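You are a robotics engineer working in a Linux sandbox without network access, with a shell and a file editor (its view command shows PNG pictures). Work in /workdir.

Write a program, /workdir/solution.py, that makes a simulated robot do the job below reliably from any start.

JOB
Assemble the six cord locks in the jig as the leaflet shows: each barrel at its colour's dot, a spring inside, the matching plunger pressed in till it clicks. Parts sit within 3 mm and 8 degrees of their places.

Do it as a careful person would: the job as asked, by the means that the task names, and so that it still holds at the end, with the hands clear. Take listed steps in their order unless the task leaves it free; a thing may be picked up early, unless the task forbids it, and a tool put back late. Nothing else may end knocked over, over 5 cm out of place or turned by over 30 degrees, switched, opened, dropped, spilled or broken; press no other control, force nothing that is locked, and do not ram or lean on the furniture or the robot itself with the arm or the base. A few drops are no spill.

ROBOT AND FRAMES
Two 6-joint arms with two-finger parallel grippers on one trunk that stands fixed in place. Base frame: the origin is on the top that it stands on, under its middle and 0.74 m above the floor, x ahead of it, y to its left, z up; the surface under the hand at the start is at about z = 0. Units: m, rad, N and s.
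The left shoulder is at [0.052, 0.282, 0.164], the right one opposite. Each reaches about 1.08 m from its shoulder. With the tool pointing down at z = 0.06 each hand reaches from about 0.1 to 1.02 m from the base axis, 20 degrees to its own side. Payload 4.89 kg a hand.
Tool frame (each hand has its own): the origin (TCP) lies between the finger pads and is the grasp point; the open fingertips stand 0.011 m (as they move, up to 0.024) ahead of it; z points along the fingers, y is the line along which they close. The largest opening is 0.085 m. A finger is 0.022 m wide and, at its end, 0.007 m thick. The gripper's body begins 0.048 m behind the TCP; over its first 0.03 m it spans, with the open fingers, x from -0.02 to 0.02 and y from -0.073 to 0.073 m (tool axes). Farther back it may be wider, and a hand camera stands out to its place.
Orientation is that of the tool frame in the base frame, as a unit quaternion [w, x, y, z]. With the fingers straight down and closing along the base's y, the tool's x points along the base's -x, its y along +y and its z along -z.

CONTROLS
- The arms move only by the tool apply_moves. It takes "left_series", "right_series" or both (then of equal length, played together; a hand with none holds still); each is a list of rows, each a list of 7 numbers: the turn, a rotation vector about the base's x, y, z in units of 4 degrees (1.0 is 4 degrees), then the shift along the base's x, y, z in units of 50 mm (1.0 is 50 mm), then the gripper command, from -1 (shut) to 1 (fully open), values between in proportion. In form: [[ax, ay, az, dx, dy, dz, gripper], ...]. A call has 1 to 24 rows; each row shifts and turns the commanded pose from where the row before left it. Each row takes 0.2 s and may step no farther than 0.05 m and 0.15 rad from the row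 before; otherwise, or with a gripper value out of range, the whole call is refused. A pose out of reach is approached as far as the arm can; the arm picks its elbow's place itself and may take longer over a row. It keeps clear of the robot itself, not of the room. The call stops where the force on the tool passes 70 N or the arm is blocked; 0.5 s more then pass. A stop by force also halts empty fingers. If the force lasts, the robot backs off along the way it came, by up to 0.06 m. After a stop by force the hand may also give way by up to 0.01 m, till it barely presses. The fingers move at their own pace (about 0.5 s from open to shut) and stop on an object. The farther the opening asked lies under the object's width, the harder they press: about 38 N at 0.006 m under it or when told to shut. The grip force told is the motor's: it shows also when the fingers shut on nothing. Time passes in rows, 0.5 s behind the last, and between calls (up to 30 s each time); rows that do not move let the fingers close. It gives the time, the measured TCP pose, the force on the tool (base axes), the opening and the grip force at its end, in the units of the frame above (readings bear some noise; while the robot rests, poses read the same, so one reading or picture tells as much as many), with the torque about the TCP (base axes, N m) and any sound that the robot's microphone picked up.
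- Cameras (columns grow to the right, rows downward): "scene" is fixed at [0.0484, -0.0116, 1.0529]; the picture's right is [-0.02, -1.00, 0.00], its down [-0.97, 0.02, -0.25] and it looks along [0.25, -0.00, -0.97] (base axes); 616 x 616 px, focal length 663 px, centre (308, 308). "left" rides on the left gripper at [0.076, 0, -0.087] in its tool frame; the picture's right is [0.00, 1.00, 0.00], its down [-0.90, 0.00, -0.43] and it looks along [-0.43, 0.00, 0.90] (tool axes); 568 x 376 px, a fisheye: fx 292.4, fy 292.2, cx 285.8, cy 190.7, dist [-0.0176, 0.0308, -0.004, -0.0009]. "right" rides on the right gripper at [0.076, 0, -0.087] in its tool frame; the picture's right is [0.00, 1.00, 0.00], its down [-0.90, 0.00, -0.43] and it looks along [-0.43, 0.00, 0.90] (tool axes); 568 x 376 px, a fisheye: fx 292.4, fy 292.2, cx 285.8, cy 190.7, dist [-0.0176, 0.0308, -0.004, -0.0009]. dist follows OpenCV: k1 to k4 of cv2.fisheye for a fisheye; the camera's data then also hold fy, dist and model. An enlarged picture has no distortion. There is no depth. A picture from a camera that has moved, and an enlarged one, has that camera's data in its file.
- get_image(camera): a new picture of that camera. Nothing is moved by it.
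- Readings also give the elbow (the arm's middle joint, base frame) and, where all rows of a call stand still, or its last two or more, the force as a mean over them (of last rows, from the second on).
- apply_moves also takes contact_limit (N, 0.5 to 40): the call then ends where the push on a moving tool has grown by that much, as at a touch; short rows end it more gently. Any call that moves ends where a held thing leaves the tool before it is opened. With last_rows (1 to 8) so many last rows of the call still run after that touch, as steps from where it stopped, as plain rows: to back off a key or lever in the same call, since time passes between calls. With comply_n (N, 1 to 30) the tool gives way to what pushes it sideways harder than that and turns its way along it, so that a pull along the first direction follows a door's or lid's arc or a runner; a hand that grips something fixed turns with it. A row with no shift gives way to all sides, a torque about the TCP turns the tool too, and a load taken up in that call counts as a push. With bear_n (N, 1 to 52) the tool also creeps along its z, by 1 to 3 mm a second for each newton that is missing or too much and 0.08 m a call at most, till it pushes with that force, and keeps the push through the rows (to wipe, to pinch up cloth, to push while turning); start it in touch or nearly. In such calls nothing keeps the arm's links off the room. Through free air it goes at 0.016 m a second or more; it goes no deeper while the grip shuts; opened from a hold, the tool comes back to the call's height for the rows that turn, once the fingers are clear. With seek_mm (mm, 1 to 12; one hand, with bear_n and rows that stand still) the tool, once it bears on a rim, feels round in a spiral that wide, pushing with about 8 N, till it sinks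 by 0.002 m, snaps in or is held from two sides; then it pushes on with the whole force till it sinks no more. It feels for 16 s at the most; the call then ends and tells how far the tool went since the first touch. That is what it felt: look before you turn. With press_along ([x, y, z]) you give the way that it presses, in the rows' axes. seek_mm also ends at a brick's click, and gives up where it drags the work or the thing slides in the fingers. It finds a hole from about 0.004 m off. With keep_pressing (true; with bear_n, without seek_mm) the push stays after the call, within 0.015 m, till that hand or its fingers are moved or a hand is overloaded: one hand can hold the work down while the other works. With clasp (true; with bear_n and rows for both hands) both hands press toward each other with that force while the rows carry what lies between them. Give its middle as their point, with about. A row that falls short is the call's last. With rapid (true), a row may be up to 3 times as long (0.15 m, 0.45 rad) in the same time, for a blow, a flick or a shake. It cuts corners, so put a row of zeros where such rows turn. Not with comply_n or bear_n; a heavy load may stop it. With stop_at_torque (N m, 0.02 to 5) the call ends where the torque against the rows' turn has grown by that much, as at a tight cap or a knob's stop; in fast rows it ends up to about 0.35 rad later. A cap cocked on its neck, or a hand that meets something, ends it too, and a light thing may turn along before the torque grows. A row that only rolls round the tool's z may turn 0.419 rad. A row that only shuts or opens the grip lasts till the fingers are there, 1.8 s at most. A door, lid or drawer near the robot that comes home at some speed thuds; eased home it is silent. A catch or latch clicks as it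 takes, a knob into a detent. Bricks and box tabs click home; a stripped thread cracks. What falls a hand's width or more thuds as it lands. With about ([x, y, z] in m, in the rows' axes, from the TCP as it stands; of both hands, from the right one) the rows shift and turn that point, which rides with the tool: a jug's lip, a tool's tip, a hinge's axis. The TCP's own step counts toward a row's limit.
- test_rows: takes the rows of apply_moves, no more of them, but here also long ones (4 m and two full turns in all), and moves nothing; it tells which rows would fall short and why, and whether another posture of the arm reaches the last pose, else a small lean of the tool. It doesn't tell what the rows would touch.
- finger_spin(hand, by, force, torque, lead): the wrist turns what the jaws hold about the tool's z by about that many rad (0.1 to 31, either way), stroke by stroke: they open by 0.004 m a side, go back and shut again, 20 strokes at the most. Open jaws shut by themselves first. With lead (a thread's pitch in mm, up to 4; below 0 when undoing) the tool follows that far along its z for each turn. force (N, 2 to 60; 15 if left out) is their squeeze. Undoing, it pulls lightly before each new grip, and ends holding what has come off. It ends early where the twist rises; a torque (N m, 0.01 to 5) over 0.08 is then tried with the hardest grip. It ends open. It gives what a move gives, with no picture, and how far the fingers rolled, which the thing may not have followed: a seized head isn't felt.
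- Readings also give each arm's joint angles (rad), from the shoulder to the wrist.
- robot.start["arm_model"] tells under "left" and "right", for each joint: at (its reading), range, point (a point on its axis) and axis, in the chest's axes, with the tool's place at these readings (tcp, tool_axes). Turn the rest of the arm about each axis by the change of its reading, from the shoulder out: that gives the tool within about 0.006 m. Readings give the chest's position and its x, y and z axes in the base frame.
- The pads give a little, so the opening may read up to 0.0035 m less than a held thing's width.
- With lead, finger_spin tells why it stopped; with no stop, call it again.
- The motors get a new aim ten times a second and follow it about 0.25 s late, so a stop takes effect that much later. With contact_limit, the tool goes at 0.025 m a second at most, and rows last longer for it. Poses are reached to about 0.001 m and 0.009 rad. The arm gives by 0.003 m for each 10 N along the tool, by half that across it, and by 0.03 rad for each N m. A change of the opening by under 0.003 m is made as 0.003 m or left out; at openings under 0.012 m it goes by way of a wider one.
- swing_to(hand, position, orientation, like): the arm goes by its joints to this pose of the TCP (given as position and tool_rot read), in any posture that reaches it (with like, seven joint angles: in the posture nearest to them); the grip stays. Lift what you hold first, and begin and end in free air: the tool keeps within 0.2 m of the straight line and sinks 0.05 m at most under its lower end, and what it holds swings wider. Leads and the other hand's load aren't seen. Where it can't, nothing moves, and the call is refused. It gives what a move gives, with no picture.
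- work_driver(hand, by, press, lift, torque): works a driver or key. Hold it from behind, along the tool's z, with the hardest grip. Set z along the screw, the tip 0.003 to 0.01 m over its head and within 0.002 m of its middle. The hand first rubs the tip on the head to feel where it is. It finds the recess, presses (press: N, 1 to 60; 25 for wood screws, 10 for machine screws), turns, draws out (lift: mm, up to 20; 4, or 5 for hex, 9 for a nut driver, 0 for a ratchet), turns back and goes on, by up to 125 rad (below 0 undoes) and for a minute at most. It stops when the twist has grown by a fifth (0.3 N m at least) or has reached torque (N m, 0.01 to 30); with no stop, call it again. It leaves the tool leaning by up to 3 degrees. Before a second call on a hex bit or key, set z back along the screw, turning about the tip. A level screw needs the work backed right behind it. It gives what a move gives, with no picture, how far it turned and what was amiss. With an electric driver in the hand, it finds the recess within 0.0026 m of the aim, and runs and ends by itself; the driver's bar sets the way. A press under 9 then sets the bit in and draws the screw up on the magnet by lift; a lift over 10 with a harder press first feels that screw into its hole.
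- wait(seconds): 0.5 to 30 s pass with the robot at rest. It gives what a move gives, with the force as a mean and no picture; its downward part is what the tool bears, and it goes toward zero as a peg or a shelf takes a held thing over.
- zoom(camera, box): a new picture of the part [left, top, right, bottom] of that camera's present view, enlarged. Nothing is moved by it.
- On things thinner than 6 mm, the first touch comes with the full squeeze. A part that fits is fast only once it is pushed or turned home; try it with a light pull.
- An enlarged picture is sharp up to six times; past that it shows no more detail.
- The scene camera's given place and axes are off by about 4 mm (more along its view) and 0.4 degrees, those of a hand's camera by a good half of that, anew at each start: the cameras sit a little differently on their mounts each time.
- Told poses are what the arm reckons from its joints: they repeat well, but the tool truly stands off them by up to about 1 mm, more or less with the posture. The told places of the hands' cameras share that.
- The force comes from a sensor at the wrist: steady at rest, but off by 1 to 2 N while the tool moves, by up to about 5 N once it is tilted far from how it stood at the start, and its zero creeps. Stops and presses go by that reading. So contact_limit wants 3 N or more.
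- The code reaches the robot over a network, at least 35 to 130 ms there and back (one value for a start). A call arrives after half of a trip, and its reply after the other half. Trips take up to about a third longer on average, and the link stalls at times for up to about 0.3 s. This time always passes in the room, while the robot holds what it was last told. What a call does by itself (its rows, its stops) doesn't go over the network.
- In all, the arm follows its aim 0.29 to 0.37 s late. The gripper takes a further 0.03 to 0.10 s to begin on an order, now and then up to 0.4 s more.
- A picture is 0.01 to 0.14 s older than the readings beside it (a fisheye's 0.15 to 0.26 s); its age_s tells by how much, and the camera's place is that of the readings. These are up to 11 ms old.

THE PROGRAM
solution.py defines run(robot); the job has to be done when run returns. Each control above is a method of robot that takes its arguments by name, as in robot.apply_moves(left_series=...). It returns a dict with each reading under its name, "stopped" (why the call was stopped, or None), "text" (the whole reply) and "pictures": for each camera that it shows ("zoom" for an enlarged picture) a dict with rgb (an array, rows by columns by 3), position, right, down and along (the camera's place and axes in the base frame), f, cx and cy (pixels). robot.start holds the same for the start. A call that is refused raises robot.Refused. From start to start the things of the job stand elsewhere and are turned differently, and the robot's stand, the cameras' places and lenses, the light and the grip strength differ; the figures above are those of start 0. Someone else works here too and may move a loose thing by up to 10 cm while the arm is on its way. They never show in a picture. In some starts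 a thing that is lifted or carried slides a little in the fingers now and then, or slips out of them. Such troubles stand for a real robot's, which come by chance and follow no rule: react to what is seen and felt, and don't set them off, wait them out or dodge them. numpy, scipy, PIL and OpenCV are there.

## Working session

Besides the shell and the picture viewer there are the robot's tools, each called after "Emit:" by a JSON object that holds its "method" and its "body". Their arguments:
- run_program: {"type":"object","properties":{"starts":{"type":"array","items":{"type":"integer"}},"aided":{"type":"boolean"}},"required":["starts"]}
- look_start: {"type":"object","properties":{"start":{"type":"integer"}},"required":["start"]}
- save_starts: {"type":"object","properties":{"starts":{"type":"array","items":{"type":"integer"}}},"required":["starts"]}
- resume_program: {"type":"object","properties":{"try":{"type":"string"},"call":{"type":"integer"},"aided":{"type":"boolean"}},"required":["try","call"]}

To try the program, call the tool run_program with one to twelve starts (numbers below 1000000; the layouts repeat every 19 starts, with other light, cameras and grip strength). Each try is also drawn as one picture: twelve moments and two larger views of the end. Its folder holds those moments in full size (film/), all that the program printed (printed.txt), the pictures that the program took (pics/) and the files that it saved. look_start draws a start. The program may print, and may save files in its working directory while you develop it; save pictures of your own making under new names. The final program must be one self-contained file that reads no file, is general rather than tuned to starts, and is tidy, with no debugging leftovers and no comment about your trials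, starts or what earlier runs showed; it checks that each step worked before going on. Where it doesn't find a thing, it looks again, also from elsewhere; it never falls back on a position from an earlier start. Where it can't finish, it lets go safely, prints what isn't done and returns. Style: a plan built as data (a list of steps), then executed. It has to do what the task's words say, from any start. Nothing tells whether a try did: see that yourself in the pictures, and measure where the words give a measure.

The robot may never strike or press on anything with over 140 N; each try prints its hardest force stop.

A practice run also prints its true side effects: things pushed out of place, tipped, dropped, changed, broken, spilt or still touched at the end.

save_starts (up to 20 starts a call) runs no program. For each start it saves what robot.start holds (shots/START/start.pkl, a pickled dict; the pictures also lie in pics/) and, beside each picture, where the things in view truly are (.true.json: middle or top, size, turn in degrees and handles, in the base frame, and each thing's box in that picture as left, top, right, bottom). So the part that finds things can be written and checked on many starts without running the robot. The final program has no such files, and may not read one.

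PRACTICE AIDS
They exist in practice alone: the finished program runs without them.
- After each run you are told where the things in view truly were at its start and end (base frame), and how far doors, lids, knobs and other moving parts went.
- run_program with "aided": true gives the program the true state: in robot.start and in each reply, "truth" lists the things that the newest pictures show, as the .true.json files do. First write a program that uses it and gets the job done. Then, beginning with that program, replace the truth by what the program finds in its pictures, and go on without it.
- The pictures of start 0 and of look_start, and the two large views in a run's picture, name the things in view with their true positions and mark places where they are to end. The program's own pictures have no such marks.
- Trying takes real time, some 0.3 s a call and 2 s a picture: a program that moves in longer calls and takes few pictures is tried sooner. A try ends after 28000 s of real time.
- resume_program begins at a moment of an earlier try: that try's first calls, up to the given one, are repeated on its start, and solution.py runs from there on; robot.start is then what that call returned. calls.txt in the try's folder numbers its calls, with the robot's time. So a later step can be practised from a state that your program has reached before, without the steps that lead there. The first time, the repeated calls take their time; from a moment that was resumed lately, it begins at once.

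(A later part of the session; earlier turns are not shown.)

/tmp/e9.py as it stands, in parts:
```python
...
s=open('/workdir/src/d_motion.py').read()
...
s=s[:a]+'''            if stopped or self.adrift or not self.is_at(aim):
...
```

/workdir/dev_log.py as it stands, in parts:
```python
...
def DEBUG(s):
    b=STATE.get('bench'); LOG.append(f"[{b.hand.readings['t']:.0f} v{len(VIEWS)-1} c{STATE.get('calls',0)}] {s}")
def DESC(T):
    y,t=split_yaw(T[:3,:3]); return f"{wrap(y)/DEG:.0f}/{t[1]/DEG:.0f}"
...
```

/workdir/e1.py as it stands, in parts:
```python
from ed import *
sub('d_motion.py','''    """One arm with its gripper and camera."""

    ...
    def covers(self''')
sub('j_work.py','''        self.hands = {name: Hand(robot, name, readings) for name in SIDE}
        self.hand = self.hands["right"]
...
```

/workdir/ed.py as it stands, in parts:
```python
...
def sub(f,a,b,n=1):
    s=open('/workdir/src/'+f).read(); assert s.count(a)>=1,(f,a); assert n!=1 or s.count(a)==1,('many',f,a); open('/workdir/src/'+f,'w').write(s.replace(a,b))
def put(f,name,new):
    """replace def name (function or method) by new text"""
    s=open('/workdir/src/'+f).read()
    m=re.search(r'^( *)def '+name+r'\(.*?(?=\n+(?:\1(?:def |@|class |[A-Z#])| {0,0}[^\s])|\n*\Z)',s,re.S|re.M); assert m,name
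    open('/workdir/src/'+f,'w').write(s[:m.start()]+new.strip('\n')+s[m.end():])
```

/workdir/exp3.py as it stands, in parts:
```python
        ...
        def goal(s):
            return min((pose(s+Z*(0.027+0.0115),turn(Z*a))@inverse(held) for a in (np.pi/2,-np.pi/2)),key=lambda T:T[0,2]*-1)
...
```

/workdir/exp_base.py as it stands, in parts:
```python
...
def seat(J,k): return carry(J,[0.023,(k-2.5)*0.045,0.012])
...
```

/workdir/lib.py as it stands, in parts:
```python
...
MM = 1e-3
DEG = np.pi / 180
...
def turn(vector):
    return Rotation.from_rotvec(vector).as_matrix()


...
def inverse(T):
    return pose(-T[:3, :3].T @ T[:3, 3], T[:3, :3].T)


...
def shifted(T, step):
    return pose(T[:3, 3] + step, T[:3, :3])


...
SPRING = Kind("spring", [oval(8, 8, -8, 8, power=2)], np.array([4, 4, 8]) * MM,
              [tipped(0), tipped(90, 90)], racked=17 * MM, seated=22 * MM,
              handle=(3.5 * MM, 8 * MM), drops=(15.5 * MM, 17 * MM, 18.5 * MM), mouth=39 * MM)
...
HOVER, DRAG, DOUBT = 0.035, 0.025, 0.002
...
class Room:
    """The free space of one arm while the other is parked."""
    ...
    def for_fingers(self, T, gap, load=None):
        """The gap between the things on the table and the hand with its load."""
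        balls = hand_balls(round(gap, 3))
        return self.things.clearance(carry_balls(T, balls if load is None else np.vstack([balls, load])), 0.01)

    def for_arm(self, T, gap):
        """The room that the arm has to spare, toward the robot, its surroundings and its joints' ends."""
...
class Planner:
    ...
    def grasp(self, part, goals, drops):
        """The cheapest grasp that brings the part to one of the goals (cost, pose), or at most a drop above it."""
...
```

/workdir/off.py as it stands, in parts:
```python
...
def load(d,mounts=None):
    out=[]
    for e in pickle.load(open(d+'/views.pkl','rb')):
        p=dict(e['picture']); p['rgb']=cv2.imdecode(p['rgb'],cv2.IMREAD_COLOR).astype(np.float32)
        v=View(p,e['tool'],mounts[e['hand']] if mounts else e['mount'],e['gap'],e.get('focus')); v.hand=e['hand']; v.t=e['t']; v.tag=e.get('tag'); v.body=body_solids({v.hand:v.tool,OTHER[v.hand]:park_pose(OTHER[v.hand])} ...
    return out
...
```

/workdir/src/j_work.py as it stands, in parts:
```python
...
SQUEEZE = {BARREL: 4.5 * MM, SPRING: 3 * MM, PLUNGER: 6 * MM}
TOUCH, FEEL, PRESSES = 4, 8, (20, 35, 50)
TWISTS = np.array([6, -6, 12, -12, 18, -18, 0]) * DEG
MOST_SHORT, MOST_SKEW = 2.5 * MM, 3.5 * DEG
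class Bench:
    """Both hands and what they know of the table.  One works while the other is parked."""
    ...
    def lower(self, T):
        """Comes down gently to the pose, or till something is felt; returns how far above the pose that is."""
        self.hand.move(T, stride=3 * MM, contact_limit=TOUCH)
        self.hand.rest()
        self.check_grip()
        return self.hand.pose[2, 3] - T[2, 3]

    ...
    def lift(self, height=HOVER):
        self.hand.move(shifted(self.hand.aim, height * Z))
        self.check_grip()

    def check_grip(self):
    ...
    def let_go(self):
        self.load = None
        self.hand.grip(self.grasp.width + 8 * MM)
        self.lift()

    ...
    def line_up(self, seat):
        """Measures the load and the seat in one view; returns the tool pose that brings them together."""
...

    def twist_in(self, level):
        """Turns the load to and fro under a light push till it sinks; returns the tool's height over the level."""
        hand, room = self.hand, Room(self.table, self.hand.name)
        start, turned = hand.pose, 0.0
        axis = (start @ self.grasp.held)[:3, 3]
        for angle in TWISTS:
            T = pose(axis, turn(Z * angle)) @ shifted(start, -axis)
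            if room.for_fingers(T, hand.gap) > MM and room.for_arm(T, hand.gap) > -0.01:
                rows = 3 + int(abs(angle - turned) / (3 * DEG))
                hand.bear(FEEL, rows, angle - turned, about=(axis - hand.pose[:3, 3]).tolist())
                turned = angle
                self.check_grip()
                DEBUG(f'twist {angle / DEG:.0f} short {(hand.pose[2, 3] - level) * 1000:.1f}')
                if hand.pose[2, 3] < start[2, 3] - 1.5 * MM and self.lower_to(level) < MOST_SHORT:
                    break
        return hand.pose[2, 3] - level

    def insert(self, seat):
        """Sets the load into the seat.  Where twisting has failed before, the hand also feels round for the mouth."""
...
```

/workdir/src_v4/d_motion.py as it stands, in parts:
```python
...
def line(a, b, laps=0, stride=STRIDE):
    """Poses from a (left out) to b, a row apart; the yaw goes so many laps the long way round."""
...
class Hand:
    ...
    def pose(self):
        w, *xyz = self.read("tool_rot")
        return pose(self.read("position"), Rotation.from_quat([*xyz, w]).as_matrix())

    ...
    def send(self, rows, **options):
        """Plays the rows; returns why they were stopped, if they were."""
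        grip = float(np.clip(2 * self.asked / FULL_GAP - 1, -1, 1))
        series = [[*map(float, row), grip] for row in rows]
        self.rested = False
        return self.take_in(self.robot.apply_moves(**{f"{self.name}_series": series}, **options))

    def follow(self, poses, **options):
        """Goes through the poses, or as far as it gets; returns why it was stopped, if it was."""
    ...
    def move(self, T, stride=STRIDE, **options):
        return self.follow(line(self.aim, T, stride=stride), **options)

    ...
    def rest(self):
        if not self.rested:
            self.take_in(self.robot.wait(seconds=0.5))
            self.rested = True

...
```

Emit:
{"method": "resume_program", "body": {"try": "061_start272", "call": 226}}

```text
start 272: the program ran to its end; ended at 988 s after 564 calls; force stops 6, the hardest at 82 N; side effects: cl barrel is still touched; picture: runs/065_start272/film.png
truly, at the start (base frame, m): red barrel middle [0.331, 0.317, 0.018], turned -88.0 degrees; red barrel middle [0.291, 0.366, 0.018], turned -110.0 degrees; small spring middle [0.189, 0.169, 0.008], turned -7.0 degrees; blue barrel middle [0.281, 0.277, 0.018], turned -93.0 degrees; small spring middle [0.142, 0.027, 0.008], turned -97.0 degrees; blue barrel middle [0.336, 0.361, 0.018], turned -76.0 degrees; small spring middle [0.132, -0.059, 0.008], turned 30.0 degrees; yellow barrel middle [0.286, 0.321, 0.018], turned -102.0 degrees; small spring middle [0.104, -0.033, 0.008], turned -137.0 degrees; yellow barrel middle [0.326, 0.272, 0.018], turned -85.0 degrees; small spring middle [0.093, -0.082, 0.008], turned 2.0 degrees; red plunger middle [0.094, -0.198, 0.007], turned 111.0 degrees; red plunger middle [0.448, -0.335,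 0.007], turned -72.0 degrees; blue plunger middle [0.221, -0.17, 0.007], turned 152.0 degrees; blue plunger middle [0.308, -0.27, 0.017], turned -90.0 degrees; yellow plunger middle [0.164, -0.215, 0.007], turned -3.0 degrees
truly, at the end (base frame, m): red barrel middle [0.295, 0.087, 0.026], turned 90.0 degrees; small spring middle [0.014, 0.078, 0.008], turned -147.0 degrees; red barrel middle [0.295, 0.137, 0.028], turned -91.0 degrees; small spring middle [0.189, 0.169, 0.008], turned -7.0 degrees; blue barrel middle [0.295, 0.043, 0.026], turned 90.0 degrees; small spring middle [0.142, 0.027, 0.008], turned -97.0 degrees; blue barrel middle [0.295, -0.002, 0.026], turned -89.0 degrees; yellow barrel middle [0.295, -0.047, 0.026], turned 90.0 degrees; small spring middle [0.104, -0.033, 0.008], turned -137.0 degrees; yellow barrel middle [0.295, -0.092, 0.026], turned -89.0 degrees; small spring middle [0.093, -0.082, 0.008], turned 2.0 degrees; red plunger middle [0.094, -0.198, 0.007], turned 111.0 degrees; red plunger middle [0.448, -0.335, 0.007], turned -72.0 degrees; blue plunger middle [0.221, -0.17, 0.007], turned 152.0 degrees; blue plunger middle [0.308, -0.27, 0.017], turned -90.0 degrees; yellow plunger middle [0.164, -0.215, 0.007], turned -3.0 degrees
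69 stalls 19 Counter({1: 14, 2: 3, 3: 2}) [] stops {}
0 [np.float64(48.3), np.float64(48.6), np.float64(48.6), np.float64(48.6), np.float64(48.5), np.float64(48.4), np.float64(48.4), np.float64(48.7), np.float64(48.6), np.float64(48.8), np.float64(48.5), np.float64(48.4), np.float64(48.5), np.float64(48.5), np.float64(48.6), np.float64(48.4), np.float64(48.4), np.float64(48.6), np.float64(48.5), np.float64(48.5), np.float64(48.5), np.float64(48.6), np.float64(48.6), np.float64(48.6), np.float64(48.5), np.float64(48.5), np.float64(48.5), np.float64(48.5), np.float64(48.5), np.float64(48.5)] {'bottom0': 6}
0.0025 [np.float64(50.4), np.float64(50.0), np.float64(49.8), np.float64(49.8), np.float64(49.6), np.float64(49.5), np.float64(49.4), np.float64(49.2), np.float64(49.2), np.float64(49.0), np.float64(49.0), np.float64(48.8), np.float64(48.8), np.float64(48.6), np.float64(48.8), np.float64(48.3), np.float64(48.7), np.float64(48.4), np.float64(48.6), np.float64(48.4), np.float64(48.5), np.float64(48.4), np.float64(48.6), np.float64(48.6), np.float64(48.5), np.float64(48.5), np.float64(48.7), np.float64(48.7), np.float64(48.6), np.float64(48.7)] {'bottom0': 6}
```

```bash
cd /workdir && head -5 runs/059_start275/calls.txt | cut -c1-250; grep -c . runs/059_start275/calls.txt; grep -i "stop" runs/059_start275/calls.txt | cut -c1-200 | head -20; cat runs/059_start275/printed.txt; cat dev_twist.py; cat ed.py; cat dev_log.py
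```

```text
1 1.3 s apply_moves
2 4.8 s apply_moves
3 6.3 s apply_moves
4 9.0 s apply_moves
5 10.0 s wait
681
set the barrel in seat 2: the yellow barrel is no longer there
All six cord locks are assembled.

MAXCALLS=900
_stances=stances
def stances(part):
    for c,own,axes,w in _stances(part):
        yield c+(5 if part.kind is BARREL and w<0.017 else -1 if part.kind is BARREL else 0),own,axes,w
_insert=Bench.insert
def _trial(self,seat):
    kind=self.load.kind
    if kind is SPRING: return _insert(self,seat)
    depth = kind.mouth - (self.grasp.goal[2, 3] - kind.half[2]); h=self.hand
    for yaw,dx,dy in [(11,0,0),(-11,0,0),(0,1.3,0),(0,0,-1.3),(12,-1,0.5),(-15,0.7,0.7)]:
      for mode in ('plain','comply'):
        tool=self.line_up(seat); P=h.pose@self.grasp.held
        t=min(STATE['truth'],key=lambda t:np.linalg.norm(t['centre']-P[:3,3]))
        err=(t['yaw']-heading(seat.frame(self.table.jig,kind)[:3,0])/DEG+90)%180-90
        G=tool@self.grasp.held; G=pose(G[:3,3]+np.array([dx,dy,0])*MM,turn(Z*(yaw-err)*DEG)@G[:3,:3]); tool=G@inverse(self.grasp.held)
        h.move(shifted(tool,(depth+5*MM)*Z)); short=self.lower(tool); out=[f'{short*1000:.1f}']; t0=h.readings['t']
        if short>2*MM:
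            for tw in (6,6,-18,-6):
                o=dict(comply_n=2) if mode=='comply' else {}
                about=(h.pose@self.grasp.held)[:3,3]-h.pose[:3,3]
                try: h.bear(FEEL,max(4,abs(tw)//2),tw*DEG,about=about.tolist(),**o)
                except h.robot.Refused as e: out.append(str(e)[:200]); break
                N=h.pose@self.grasp.held; d=(N-G)[:3,3]*1000; r=rotvec(N[:3,:3]@G[:3,:3].T)/DEG
                out.append(f"[{d[0]:.1f} {d[1]:.1f} z{d[2]:.1f} r{r[2]:.0f} k{np.hypot(*r[:2]):.0f} F{h.read('force')[2]:.0f}]")
                if d[2]<2: break
        DEBUG(f"TRIAL {kind.name} w{self.grasp.width*1000:.0f} {DESC(tool)} {mode} y{yaw} {dx},{dy} err{err:.0f} tilt{t.get('tilt')} : "+' '.join(out)+f" {h.readings['t']-t0:.0f}s")
        if seat.clicked: return self.let_go()
        self.lift(HOVER-(h.pose[2,3]-tool[2,3]))
    return _insert(self,seat)
Bench.insert=_trial
_make=make_plan
def make_plan(b): return [s for s in _make(b) if 'seat' not in s.name or ('seat 3' in s.name and 'set' in s.name)]
import re
def sub(f,a,b,n=1):
    s=open('/workdir/src/'+f).read(); assert s.count(a)>=1,(f,a); assert n!=1 or s.count(a)==1,('many',f,a); open('/workdir/src/'+f,'w').write(s.replace(a,b))
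def put(f,name,new):
    """replace def name (function or method) by new text"""
    s=open('/workdir/src/'+f).read()
    m=re.search(r'^( *)def '+name+r'\(.*?(?=\n+(?:\1(?:def |@|class |[A-Z#])| {0,0}[^\s])|\n*\Z)',s,re.S|re.M); assert m,name
    open('/workdir/src/'+f,'w').write(s[:m.start()]+new.strip('\n')+s[m.end():])


import pickle,sys,time,traceback
np.set_printoptions(precision=1,suppress=True,linewidth=200)
MAXCALLS=1300; MAXTROUBLES=14; VIEWS=[]; LOG=[]; STATE={}
def DEBUG(s):
    b=STATE.get('bench'); LOG.append(f"[{b.hand.readings['t']:.0f} v{len(VIEWS)-1} c{STATE.get('calls',0)}] {s}")
def DESC(T):
    y,t=split_yaw(T[:3,:3]); return f"{wrap(y)/DEG:.0f}/{t[1]/DEG:.0f}"
_print=print
def print(*a):
    STATE['troubles']=STATE.get('troubles',0)+1; _print(*a); DEBUG('!! '+' '.join(map(str,a)))
_init=Bench.__init__
class _Robot:
    def __init__(s,r): s.r=r; s.start=r.start; s.Refused=r.Refused
    def __getattr__(s,n):
        def f(**k):
            STATE['calls']=STATE.get('calls',0)+1
            if STATE['calls']>MAXCALLS or STATE.get('troubles',0)>MAXTROUBLES: raise RuntimeError('dev guard')
            r=getattr(s.r,n)(**k); STATE['text']=r.get('text') if n=='apply_moves' else STATE.get('text'); STATE['truth']=r.get('truth') if r.get('pictures') else STATE.get('truth')
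            if r.get('heard') or (r.get('stopped') and 'as much as was asked' not in r['stopped']): DEBUG(f">> {n} heard={r.get('heard')} stopped={(r.get('stopped') or '').split(';')[0][-90:]}")
            return r
        return f
def _new(self,robot): _init(self,_Robot(robot)); STATE['bench']=self
Bench.__init__=_new
def pack(tb):
    return dict(jig=tb.jig,tray=tb.tray,racks={k.name:(b.frame,b.half) for k,b in tb.racks.items()},leaflet=(tb.leaflet.frame,tb.leaflet.half) if tb.leaflet else None,
      parts=[(p.kind.name,p.colour,p.pose,p.floor,p.sure,p.quality) for p in tb.parts],seats=[(s.colour,[k.name for k in s.holds]) for s in tb.seats])
_look=Hand.look
def _logged(self,points=None):
    v=_look(self,points); b=STATE['bench']; f=sys._getframe(1); names=[]
    while f: names.append(f.f_code.co_name); f=f.f_back
    tag=[n for n in names if n not in('look','look_at','tile')][0]
    g=b.grasp
    VIEWS.append(dict(hand=self.name,picture={k:(x if k!='rgb' else cv2.imencode('.png',np.clip(x+.5,0,255).astype(np.uint8))[1]) for k,x in v.picture.items()},tool=v.tool,mount=v.mount,gap=v.gap,focus=v.focus,tag=tag,t=self.readings['t'],table=pack(b.table),truth=STATE.get('truth'),
       load=(b.load.kind.name,b.load.colour,g.held,g.goal) if b.load else None))
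    T=STATE.get('truth') or []
    if T and b.load:
        P=v.tool@g.held; t=min(T,key=lambda t:np.linalg.norm(t['centre']-P[:3,3]))
        DEBUG(f"TRUE held {t['name']} {(t['centre']-P[:3,3])*1000} tilt {t.get('tilt')} yaw {t.get('yaw')}")
    elif T and tag in('look_into',):
        DEBUG('TRUE '+'; '.join(f"{t['name']} {np.round(np.array(t['centre'])*1000).astype(int)} y{t.get('yaw')} t{t.get('tilt')}" for t in T if apart(t['centre'],v.focus)<0.012))
    return v
Hand.look=_logged
_run=run
def run(robot):
    t0=time.time()
    try: _run(robot)
    except Exception: LOG.append(traceback.format_exc()); _print(traceback.format_exc()[-900:])
    LOG.append(f'real {time.time()-t0:.0f} cpu {time.process_time():.0f}')
    pickle.dump(VIEWS,open('views.pkl','wb')); open('log.txt','w').write('\n'.join(LOG)+'\n')
_vinit=View.__init__
def _vnew(self,picture,*a,**k): _vinit(self,picture,*a,**k); self.picture=picture
View.__init__=_vnew
```

```bash
cd /workdir && cp -r src src_v4b && python3 - <<'EOF'
from ed import *
put('j_work.py','twist_in','''
    def twist_in(self, level):
        """Screws the load down, to and fro, till it sinks; returns the tool's height over the level."""
        hand, room = self.hand, Room(self.table, self.hand.name)
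        start = hand.pose
        axis = (start @ self.grasp.held)[:3, 3]
        for angle in TWISTS:
            T = pose(axis, turn(Z * angle)) @ shifted(start, -axis)
            if room.for_fingers(T, hand.gap) > MM and room.for_arm(T, hand.gap) > -0.01:
                turned, home = (shifted(T, (z - T[2, 3]) * Z) for z in (hand.aim[2, 3] - MOST_SHORT, level))
                hand.follow(line(hand.aim, turned, stride=MM) + line(turned, home, stride=3 * MM), contact_limit=FIRM)
                hand.rest()
                self.check_grip()
                DEBUG(f'twist {angle / DEG:.0f} short {(hand.pose[2, 3] - level) * 1000:.1f}')
                if hand.pose[2, 3] - level < MOST_SHORT:
                    break
        return hand.pose[2, 3] - level
''')
sub('j_work.py','TOUCH, FEEL, PRESSES = 4, 8, (20, 35, 50)','TOUCH, FEEL, FIRM, PRESSES = 4, 8, 12, (20, 35, 50)')
put('d_motion.py','bear','''
    def bear(self, force, rows, **options):
        """Pushes straight down with this force."""
        self.send([[0] * 6] * rows, bear_n=force, press_along=[0, 0, -1], **options)
        self.aim, self.adrift = self.pose, True
''')
EOF
grep -n "bear(" src/*.py; cat > dev_twist2.py <<'EOF'

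MAXCALLS=1500
_insert=Bench.insert
_rng=np.random.default_rng(5)
def _trial(self,seat):
    kind=self.load.kind
    if kind is SPRING: return _insert(self,seat)
    h=self.hand
    for k in range(9):
        tool=self.line_up(seat)
        yaw,dx,dy=_rng.choice([-1,1])*_rng.uniform(6,14)*(k%3!=2),*_rng.uniform(-1.3,1.3,2)*(1+0.4*(k%3==2))
        G=tool@self.grasp.held; G=pose(G[:3,3]+np.array([dx,dy,0])*MM,turn(Z*yaw*DEG)@G[:3,:3]); tool=G@inverse(self.grasp.held)
        room=Room(self.table,h.name)
        if room.for_arm(tool,h.gap)<-0.005 or room.for_fingers(shifted(tool,3*MM*Z),h.gap)<0: continue
        h.move(shifted(tool, (kind.mouth + kind.half[2] + 5 * MM - self.grasp.goal[2, 3]) * Z))
        short=s0=self.lower(tool); c=STATE['calls']
        if short>MOST_SHORT and not seat.clicked:
            short=self.twist_in(tool[2,3])
            DEBUG(f"TRIAL {kind.name} w{self.grasp.width*1000:.0f} {DESC(tool)} y{yaw:.0f} {dx:.1f},{dy:.1f} : {s0*1000:.1f} -> {short*1000:.1f} in {(STATE['calls']-c)//2}")
        if seat.clicked: return self.let_go()
        self.lift(HOVER-(h.pose[2,3]-tool[2,3]))
    return _insert(self,seat)
Bench.insert=_trial
_make=make_plan
def make_plan(b): return [s for s in _make(b) if 'seat' not in s.name or 'seat 3' in s.name or 'seat 6' in s.name]
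EOF
./build.sh dev_log.py dev_twist2.py
```

```text
src/d_motion.py:94:    def bear(self, force, rows, **options):
src/j_work.py:330:            self.hand.bear(FEEL, 2, seek_mm=spiral)
src/j_work.py:432:            self.hand.bear(FEEL, 8)
src/j_work.py:451:                self.hand.bear(force, 8)
```

Emit:
{"method": "run_program", "body": {"starts": [272,275,205,209]}}

```text
start 272: the program ran to its end; ended at 1204 s after 980 calls; force stops 0; side effects: none; picture: runs/066_start272/film.png
truly, at the start (base frame, m): red barrel middle [0.331, 0.317, 0.018], turned -88.0 degrees; red barrel middle [0.291, 0.366, 0.018], turned -110.0 degrees; small spring middle [0.189, 0.169, 0.008], turned -7.0 degrees; blue barrel middle [0.281, 0.277, 0.018], turned -93.0 degrees; small spring middle [0.142, 0.027, 0.008], turned -97.0 degrees; blue barrel middle [0.336, 0.361, 0.018], turned -76.0 degrees; small spring middle [0.132, -0.059, 0.008], turned 30.0 degrees; yellow barrel middle [0.286, 0.321, 0.018], turned -102.0 degrees; small spring middle [0.104, -0.033, 0.008], turned -137.0 degrees; yellow barrel middle [0.326, 0.272, 0.018], turned -85.0 degrees; small spring middle [0.093, -0.082, 0.008], turned 2.0 degrees; red plunger middle [0.094, -0.198, 0.007], turned 111.0 degrees; red plunger middle [0.448, -0.335, 0.007], turned -72.0 degrees; blue plunger middle [0.221, -0.17, 0.007], turned 152.0 degrees; blue plunger middle [0.308, -0.27, 0.017], turned -90.0 degrees; yellow plunger middle [0.164, -0.215, 0.007], turned -3.0 degrees
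truly, at the end (base frame, m): red barrel middle [0.331, 0.317, 0.018], turned -88.0 degrees; red barrel middle [0.295, 0.132, 0.026], turned -92.0 degrees; blue barrel middle [0.295, -0.003, 0.026], turned 92.0 degrees; blue barrel middle [0.372, 0.049, 0.014], turned -89.0 degrees; yellow barrel middle [0.286, 0.321, 0.018], turned -102.0 degrees; yellow barrel middle [0.326, 0.272, 0.018], turned -85.0 degrees; red plunger middle [0.295, 0.132, 0.042], turned 90.0 degrees; red plunger middle [0.448, -0.335, 0.007], turned -72.0 degrees; blue plunger middle [0.221, -0.17, 0.007], turned 152.0 degrees; blue plunger middle [0.295, -0.003, 0.042], turned 89.0 degrees; yellow plunger middle [0.164, -0.215, 0.007], turned -3.0 degrees; yellow plunger middle [0.32, -0.161, 0.007], turned 37.0 degrees
set the barrel in seat 3: it does not go in
set the plunger in seat 3: it does not sit in its seat
All six cord locks are assembled.

start 275: the program ran to its end; ended at 1675 s after 1319 calls; force stops 1, the hardest at 70 N; side effects: none; picture: runs/066_start275/film.png
truly, at the start (base frame, m): red barrel middle [0.276, 0.386, 0.018], turned -69.0 degrees; small spring middle [0.091, 0.201, 0.008], turned -57.0 degrees; red barrel middle [0.222, 0.42, 0.018], turned -91.0 degrees; small spring middle [0.076, 0.115, 0.008], turned -72.0 degrees; blue barrel middle [0.242, 0.332, 0.018], turned -74.0 degrees; small spring middle [0.035, 0.157, 0.008], turned -7.0 degrees; blue barrel middle [0.266, 0.43, 0.018], turned -57.0 degrees; small spring middle [0.188, 0.063, 0.008], turned -149.0 degrees; yellow barrel middle [0.232, 0.376, 0.018], turned -83.0 degrees; small spring middle [0.067, -0.07, 0.008], turned 10.0 degrees; yellow barrel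 middle [0.286, 0.343, 0.018], turned -66.0 degrees; small spring middle [0.04, 0.114, 0.008], turned -153.0 degrees; red plunger middle [0.15, -0.218, 0.017], turned -90.0 degrees; red plunger middle [0.392, -0.132, 0.007], turned 46.0 degrees; blue plunger middle [0.167, -0.129, 0.007], turned 82.0 degrees; blue plunger middle [0.264, -0.206, 0.007], turned 145.0 degrees
truly, at the end (base frame, m): red barrel middle [0.245, 0.182, 0.026], turned -90.0 degrees; red barrel middle [0.222, 0.42, 0.018], turned -91.0 degrees; blue barrel middle [0.245, 0.047, 0.026], turned -91.0 degrees; small spring middle [0.035, 0.157, 0.008], turned -7.0 degrees; blue barrel middle [0.314, -0.127, 0.014], turned -47.0 degrees; yellow barrel middle [0.232, 0.376, 0.018], turned -83.0 degrees; yellow barrel middle [0.286, 0.343, 0.018], turned -66.0 degrees; small spring middle [0.04, 0.114, 0.008], turned -153.0 degrees; red plunger middle [0.245, 0.182, 0.042], turned -91.0 degrees; red plunger middle [0.392, -0.132, 0.007], turned 46.0 degrees; blue plunger middle [0.167, -0.129, 0.007], turned 82.0 degrees; blue plunger middle [0.238, 0.047, 0.044], turned 89.0 degrees; yellow plunger middle [0.15, -0.263, 0.017], turned -90.0 degrees; yellow plunger middle [0.331, -0.038, 0.007], turned 141.0 degrees; spring holder middle [0.145, 0.07, 0.007], turned -90.0 degrees; leaflet middle [0.468, 0.165, 0.133], turned -92.0 degrees
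set the barrel in seat 3: it does not sit in its seat
set the barrel in seat 3: it does not sit in its seat
set the barrel in seat 3: it is not in the fingers
set the barrel in seat 6: it does not sit in its seat
set the plunger in seat 3: it does not sit in its seat
press the plunger in seat 3: it did not click
press the plunger in seat 3: it did not click
press the plunger in seat 3: it did not click
press the plunger in seat 3: it did not click
press the plunger in seat 3: it did not click
press the plunger in seat 3: it did not click
press the plunger in seat 3: it did not click
press the plunger in seat 3: it did not click
press the plunger in seat 3: it did not click
press the plunger in seat 3: it did not click
press the plunger in seat 3: dev guard
press the plunger in seat 3: dev guard
press the plunger in seat 3: dev guard
press the plunger in seat 3: dev guard
press the plunger in seat 3: dev guard
press the plunger in seat 3: dev guard
check the lock in seat 6: dev guard
check the lock in seat 6: dev guard
check the lock in seat 6: dev guard
check the lock in seat 6: dev guard
check the lock in seat 6: dev guard
check the lock in seat 6: dev guard
check the lock in seat 6: dev guard
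check the lock in seat 6: dev guard
check the lock in seat 6: dev guard
check the lock in seat 6: dev guard
check the lock in seat 6: dev guard
check the lock in seat 6: dev guard
check the lock in seat 6: dev guard
check the lock in seat 6: dev guard
check the lock in seat 6: dev guard
check the lock in seat 6: dev guard
clear the hands: dev guard
clear the hands: dev guard
clear the hands: dev guard
clear the hands: dev guard
clear the hands: dev guard
clear the hands: dev guard
clear the hands: dev guard
clear the hands: dev guard
clear the hands: dev guard
clear the hands: dev guard
clear the hands: dev guard
clear the hands: dev guard
clear the hands: dev guard
clear the hands: dev guard
clear the hands: dev guard
clear the hands: dev guard
Not done: press the plunger in seat 3; check the lock in seat 3; check the lock in seat 6; clear the hands

start 205: the program ran to its end; ended at 2020 s after 1500 calls; force stops 0; side effects: cl plunger is still touched; picture: runs/066_start205/film.png
truly, at the start (base frame, m): red barrel middle [0.396, 0.375, 0.018], turned -87.0 degrees; small spring middle [0.156, 0.174, 0.008], turned 178.0 degrees; red barrel middle [0.355, 0.424, 0.018], turned -109.0 degrees; small spring middle [0.136, 0.009, 0.008], turned -89.0 degrees; blue barrel middle [0.348, 0.334, 0.018], turned -92.0 degrees; small spring middle [0.294, 0.135, 0.008], turned -37.0 degrees; blue barrel middle [0.4, 0.42, 0.018], turned -75.0 degrees; small spring middle [0.14, 0.071, 0.008], turned 54.0 degrees; yellow barrel middle [0.351, 0.379, 0.018], turned -101.0 degrees; small spring middle [0.18, -0.061, 0.008], turned -161.0 degrees; yellow barrel middle [0.393, 0.33, 0.018], turned -84.0 degrees; small spring middle [0.114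, 0.061, 0.008], turned 16.0 degrees; red plunger middle [0.259, -0.231, 0.017], turned -98.0 degrees; red plunger middle [0.518, -0.207, 0.007], turned -112.0 degrees; blue plunger middle [0.322, -0.092, 0.008], turned 76.0 degrees; blue plunger middle [0.454, -0.214, 0.007], turned 164.0 degrees
truly, at the end (base frame, m): red barrel middle [0.345, 0.182, 0.026], turned 83.0 degrees; red barrel middle [0.435, 0.2, 0.007], turned -87.0 degrees; blue barrel middle [0.345, 0.048, 0.026], turned 91.0 degrees; small spring middle [0.344, 0.138, 0.02], turned -85.0 degrees; blue barrel middle [0.43, 0.054, 0.014], turned -87.0 degrees; small spring middle [0.345, 0.183, 0.022], turned 82.0 degrees; yellow barrel middle [0.351, 0.379, 0.018], turned -101.0 degrees; yellow barrel middle [0.393, 0.33, 0.018], turned -84.0 degrees; red plunger middle [0.436, 0.137, 0.007], turned 90.0 degrees; red plunger middle [0.345, 0.182, 0.077], turned 86.0 degrees; blue plunger middle [0.322, -0.092, 0.008], turned 76.0 degrees; blue plunger middle [0.345, 0.048, 0.042], turned 90.0 degrees; yellow plunger middle [0.253, -0.275, 0.017], turned -98.0 degrees; yellow plunger middle [0.403, -0.047, 0.007], turned 120.0 degrees; spring holder middle [0.245, 0.07, 0.007], turned -90.0 degrees; barrel tray middle [0.374, 0.377, 0.006], turned -95.0 degrees
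set the barrel in seat 3: it does not sit in its seat
set the plunger in seat 3: the blue plunger cannot be gripped where it lies
set the plunger in seat 6: it does not go in
set the plunger in seat 6: it does not sit in its seat
set the plunger in seat 6: no plunger stands in the seat
set the barrel in seat 6: the fingers met something 9 mm too early
set the barrel in seat 6: the red plunger cannot be reached
set the barrel in seat 6: it is not in the fingers
set the plunger in seat 6: it does not sit in its seat
set the plunger in seat 6: dev guard
875, in put_aside
    return self.lay_down(goal)
           ~~~~~~~~~~~~~^^^^^^
  File "solution.py", line 1810, in lay_down
    self.travel(shifted(tool, HOVER * Z))
    ~~~~~~~~~~~^^^^^^^^^^^^^^^^^^^^^^^^^^
  File "solution.py", line 1572, in travel
    if hand.follow(route) or hand.is_at(T):
       ~~~~~~~~~~~^^^^^^^
  File "solution.py", line 396, in follow
    stopped = self.send(rows, **options)
  File "solution.py", line 385, in send
    return self.take_in(self.robot.apply_moves(**{f"{self.name}_series": series}, **options))
                        ~~~~~~~~~~~~~~~~~~~~~~^^^^^^^^^^^^^^^^^^^^^^^^^^^^^^^^^^^^^^^^^^^^^^
  File "solution.py", line 2088, in f
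    if STATE['calls']>MAXCALLS or STATE.get('troubles',0)>MAXTROUBLES: raise RuntimeError('dev guard')
                                                                       ^^^^^^^^^^^^^^^^^^^^^^^^^^^^^^^
RuntimeError: dev guard

start 209: the program ran to its end; ended at 1358 s after 1126 calls; force stops 0; side effects: none; picture: runs/066_start209/film.png
truly, at the start (base frame, m): red barrel middle [0.256, 0.249, 0.018], turned -50.0 degrees; red barrel middle [0.194, 0.263, 0.018], turned -72.0 degrees; blue barrel middle [0.242, 0.187, 0.018], turned -55.0 degrees; blue barrel middle [0.232, 0.287, 0.018], turned -38.0 degrees; yellow barrel middle [0.218, 0.225, 0.018], turned -64.0 degrees; small spring middle [0.149, -0.192, 0.008], turned -96.0 degrees; yellow barrel middle [0.28, 0.211, 0.018], turned -47.0 degrees; small spring middle [0.252, -0.215, 0.008], turned -161.0 degrees; red plunger middle [0.234, -0.277, 0.007], turned 139.0 degrees; red plunger middle [0.527, -0.317, 0.007], turned 27.0 degrees; blue plunger middle [0.312, -0.275, 0.017], turned -90.0 degrees; blue plunger middle [0.357, -0.32, 0.017], turned -90.0 degrees; yellow plunger middle [0.243, -0.333, 0.007], turned 93.0 degrees; yellow plunger middle [0.358, -0.197, 0.009], turned 115.0 degrees; leaflet middle [0.575, 0.025, 0.133], turned -90.0 degrees; plunger holder middle [0.335, -0.32, 0.008], turned -90.0 degrees
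truly, at the end (base frame, m): red barrel middle [0.345, 0.083, 0.026], turned 89.0 degrees; red barrel middle [0.194, 0.263, 0.018], turned -72.0 degrees; blue barrel middle [0.242, 0.187, 0.018], turned -55.0 degrees; blue barrel middle [0.345, -0.052, 0.026], turned 90.0 degrees; yellow barrel middle [0.218, 0.225, 0.018], turned -64.0 degrees; small spring middle [0.149, -0.192, 0.008], turned -96.0 degrees; yellow barrel middle [0.28, 0.211, 0.018], turned -47.0 degrees; small spring middle [0.252, -0.215, 0.008], turned -161.0 degrees; red plunger middle [0.234, -0.277, 0.007], turned 139.0 degrees; red plunger middle [0.345, 0.083, 0.042], turned -93.0 degrees; blue plunger middle [0.345, -0.052, 0.042], turned -90.0 degrees; blue plunger middle [0.177, -0.061, 0.007], turned 90.0 degrees; yellow plunger middle [0.243, -0.333, 0.007], turned 93.0 degrees; yellow plunger middle [0.358, -0.197, 0.009], turned 115.0 degrees
set the plunger in seat 3: it does not sit in its seat
All six cord locks are assembled.
```

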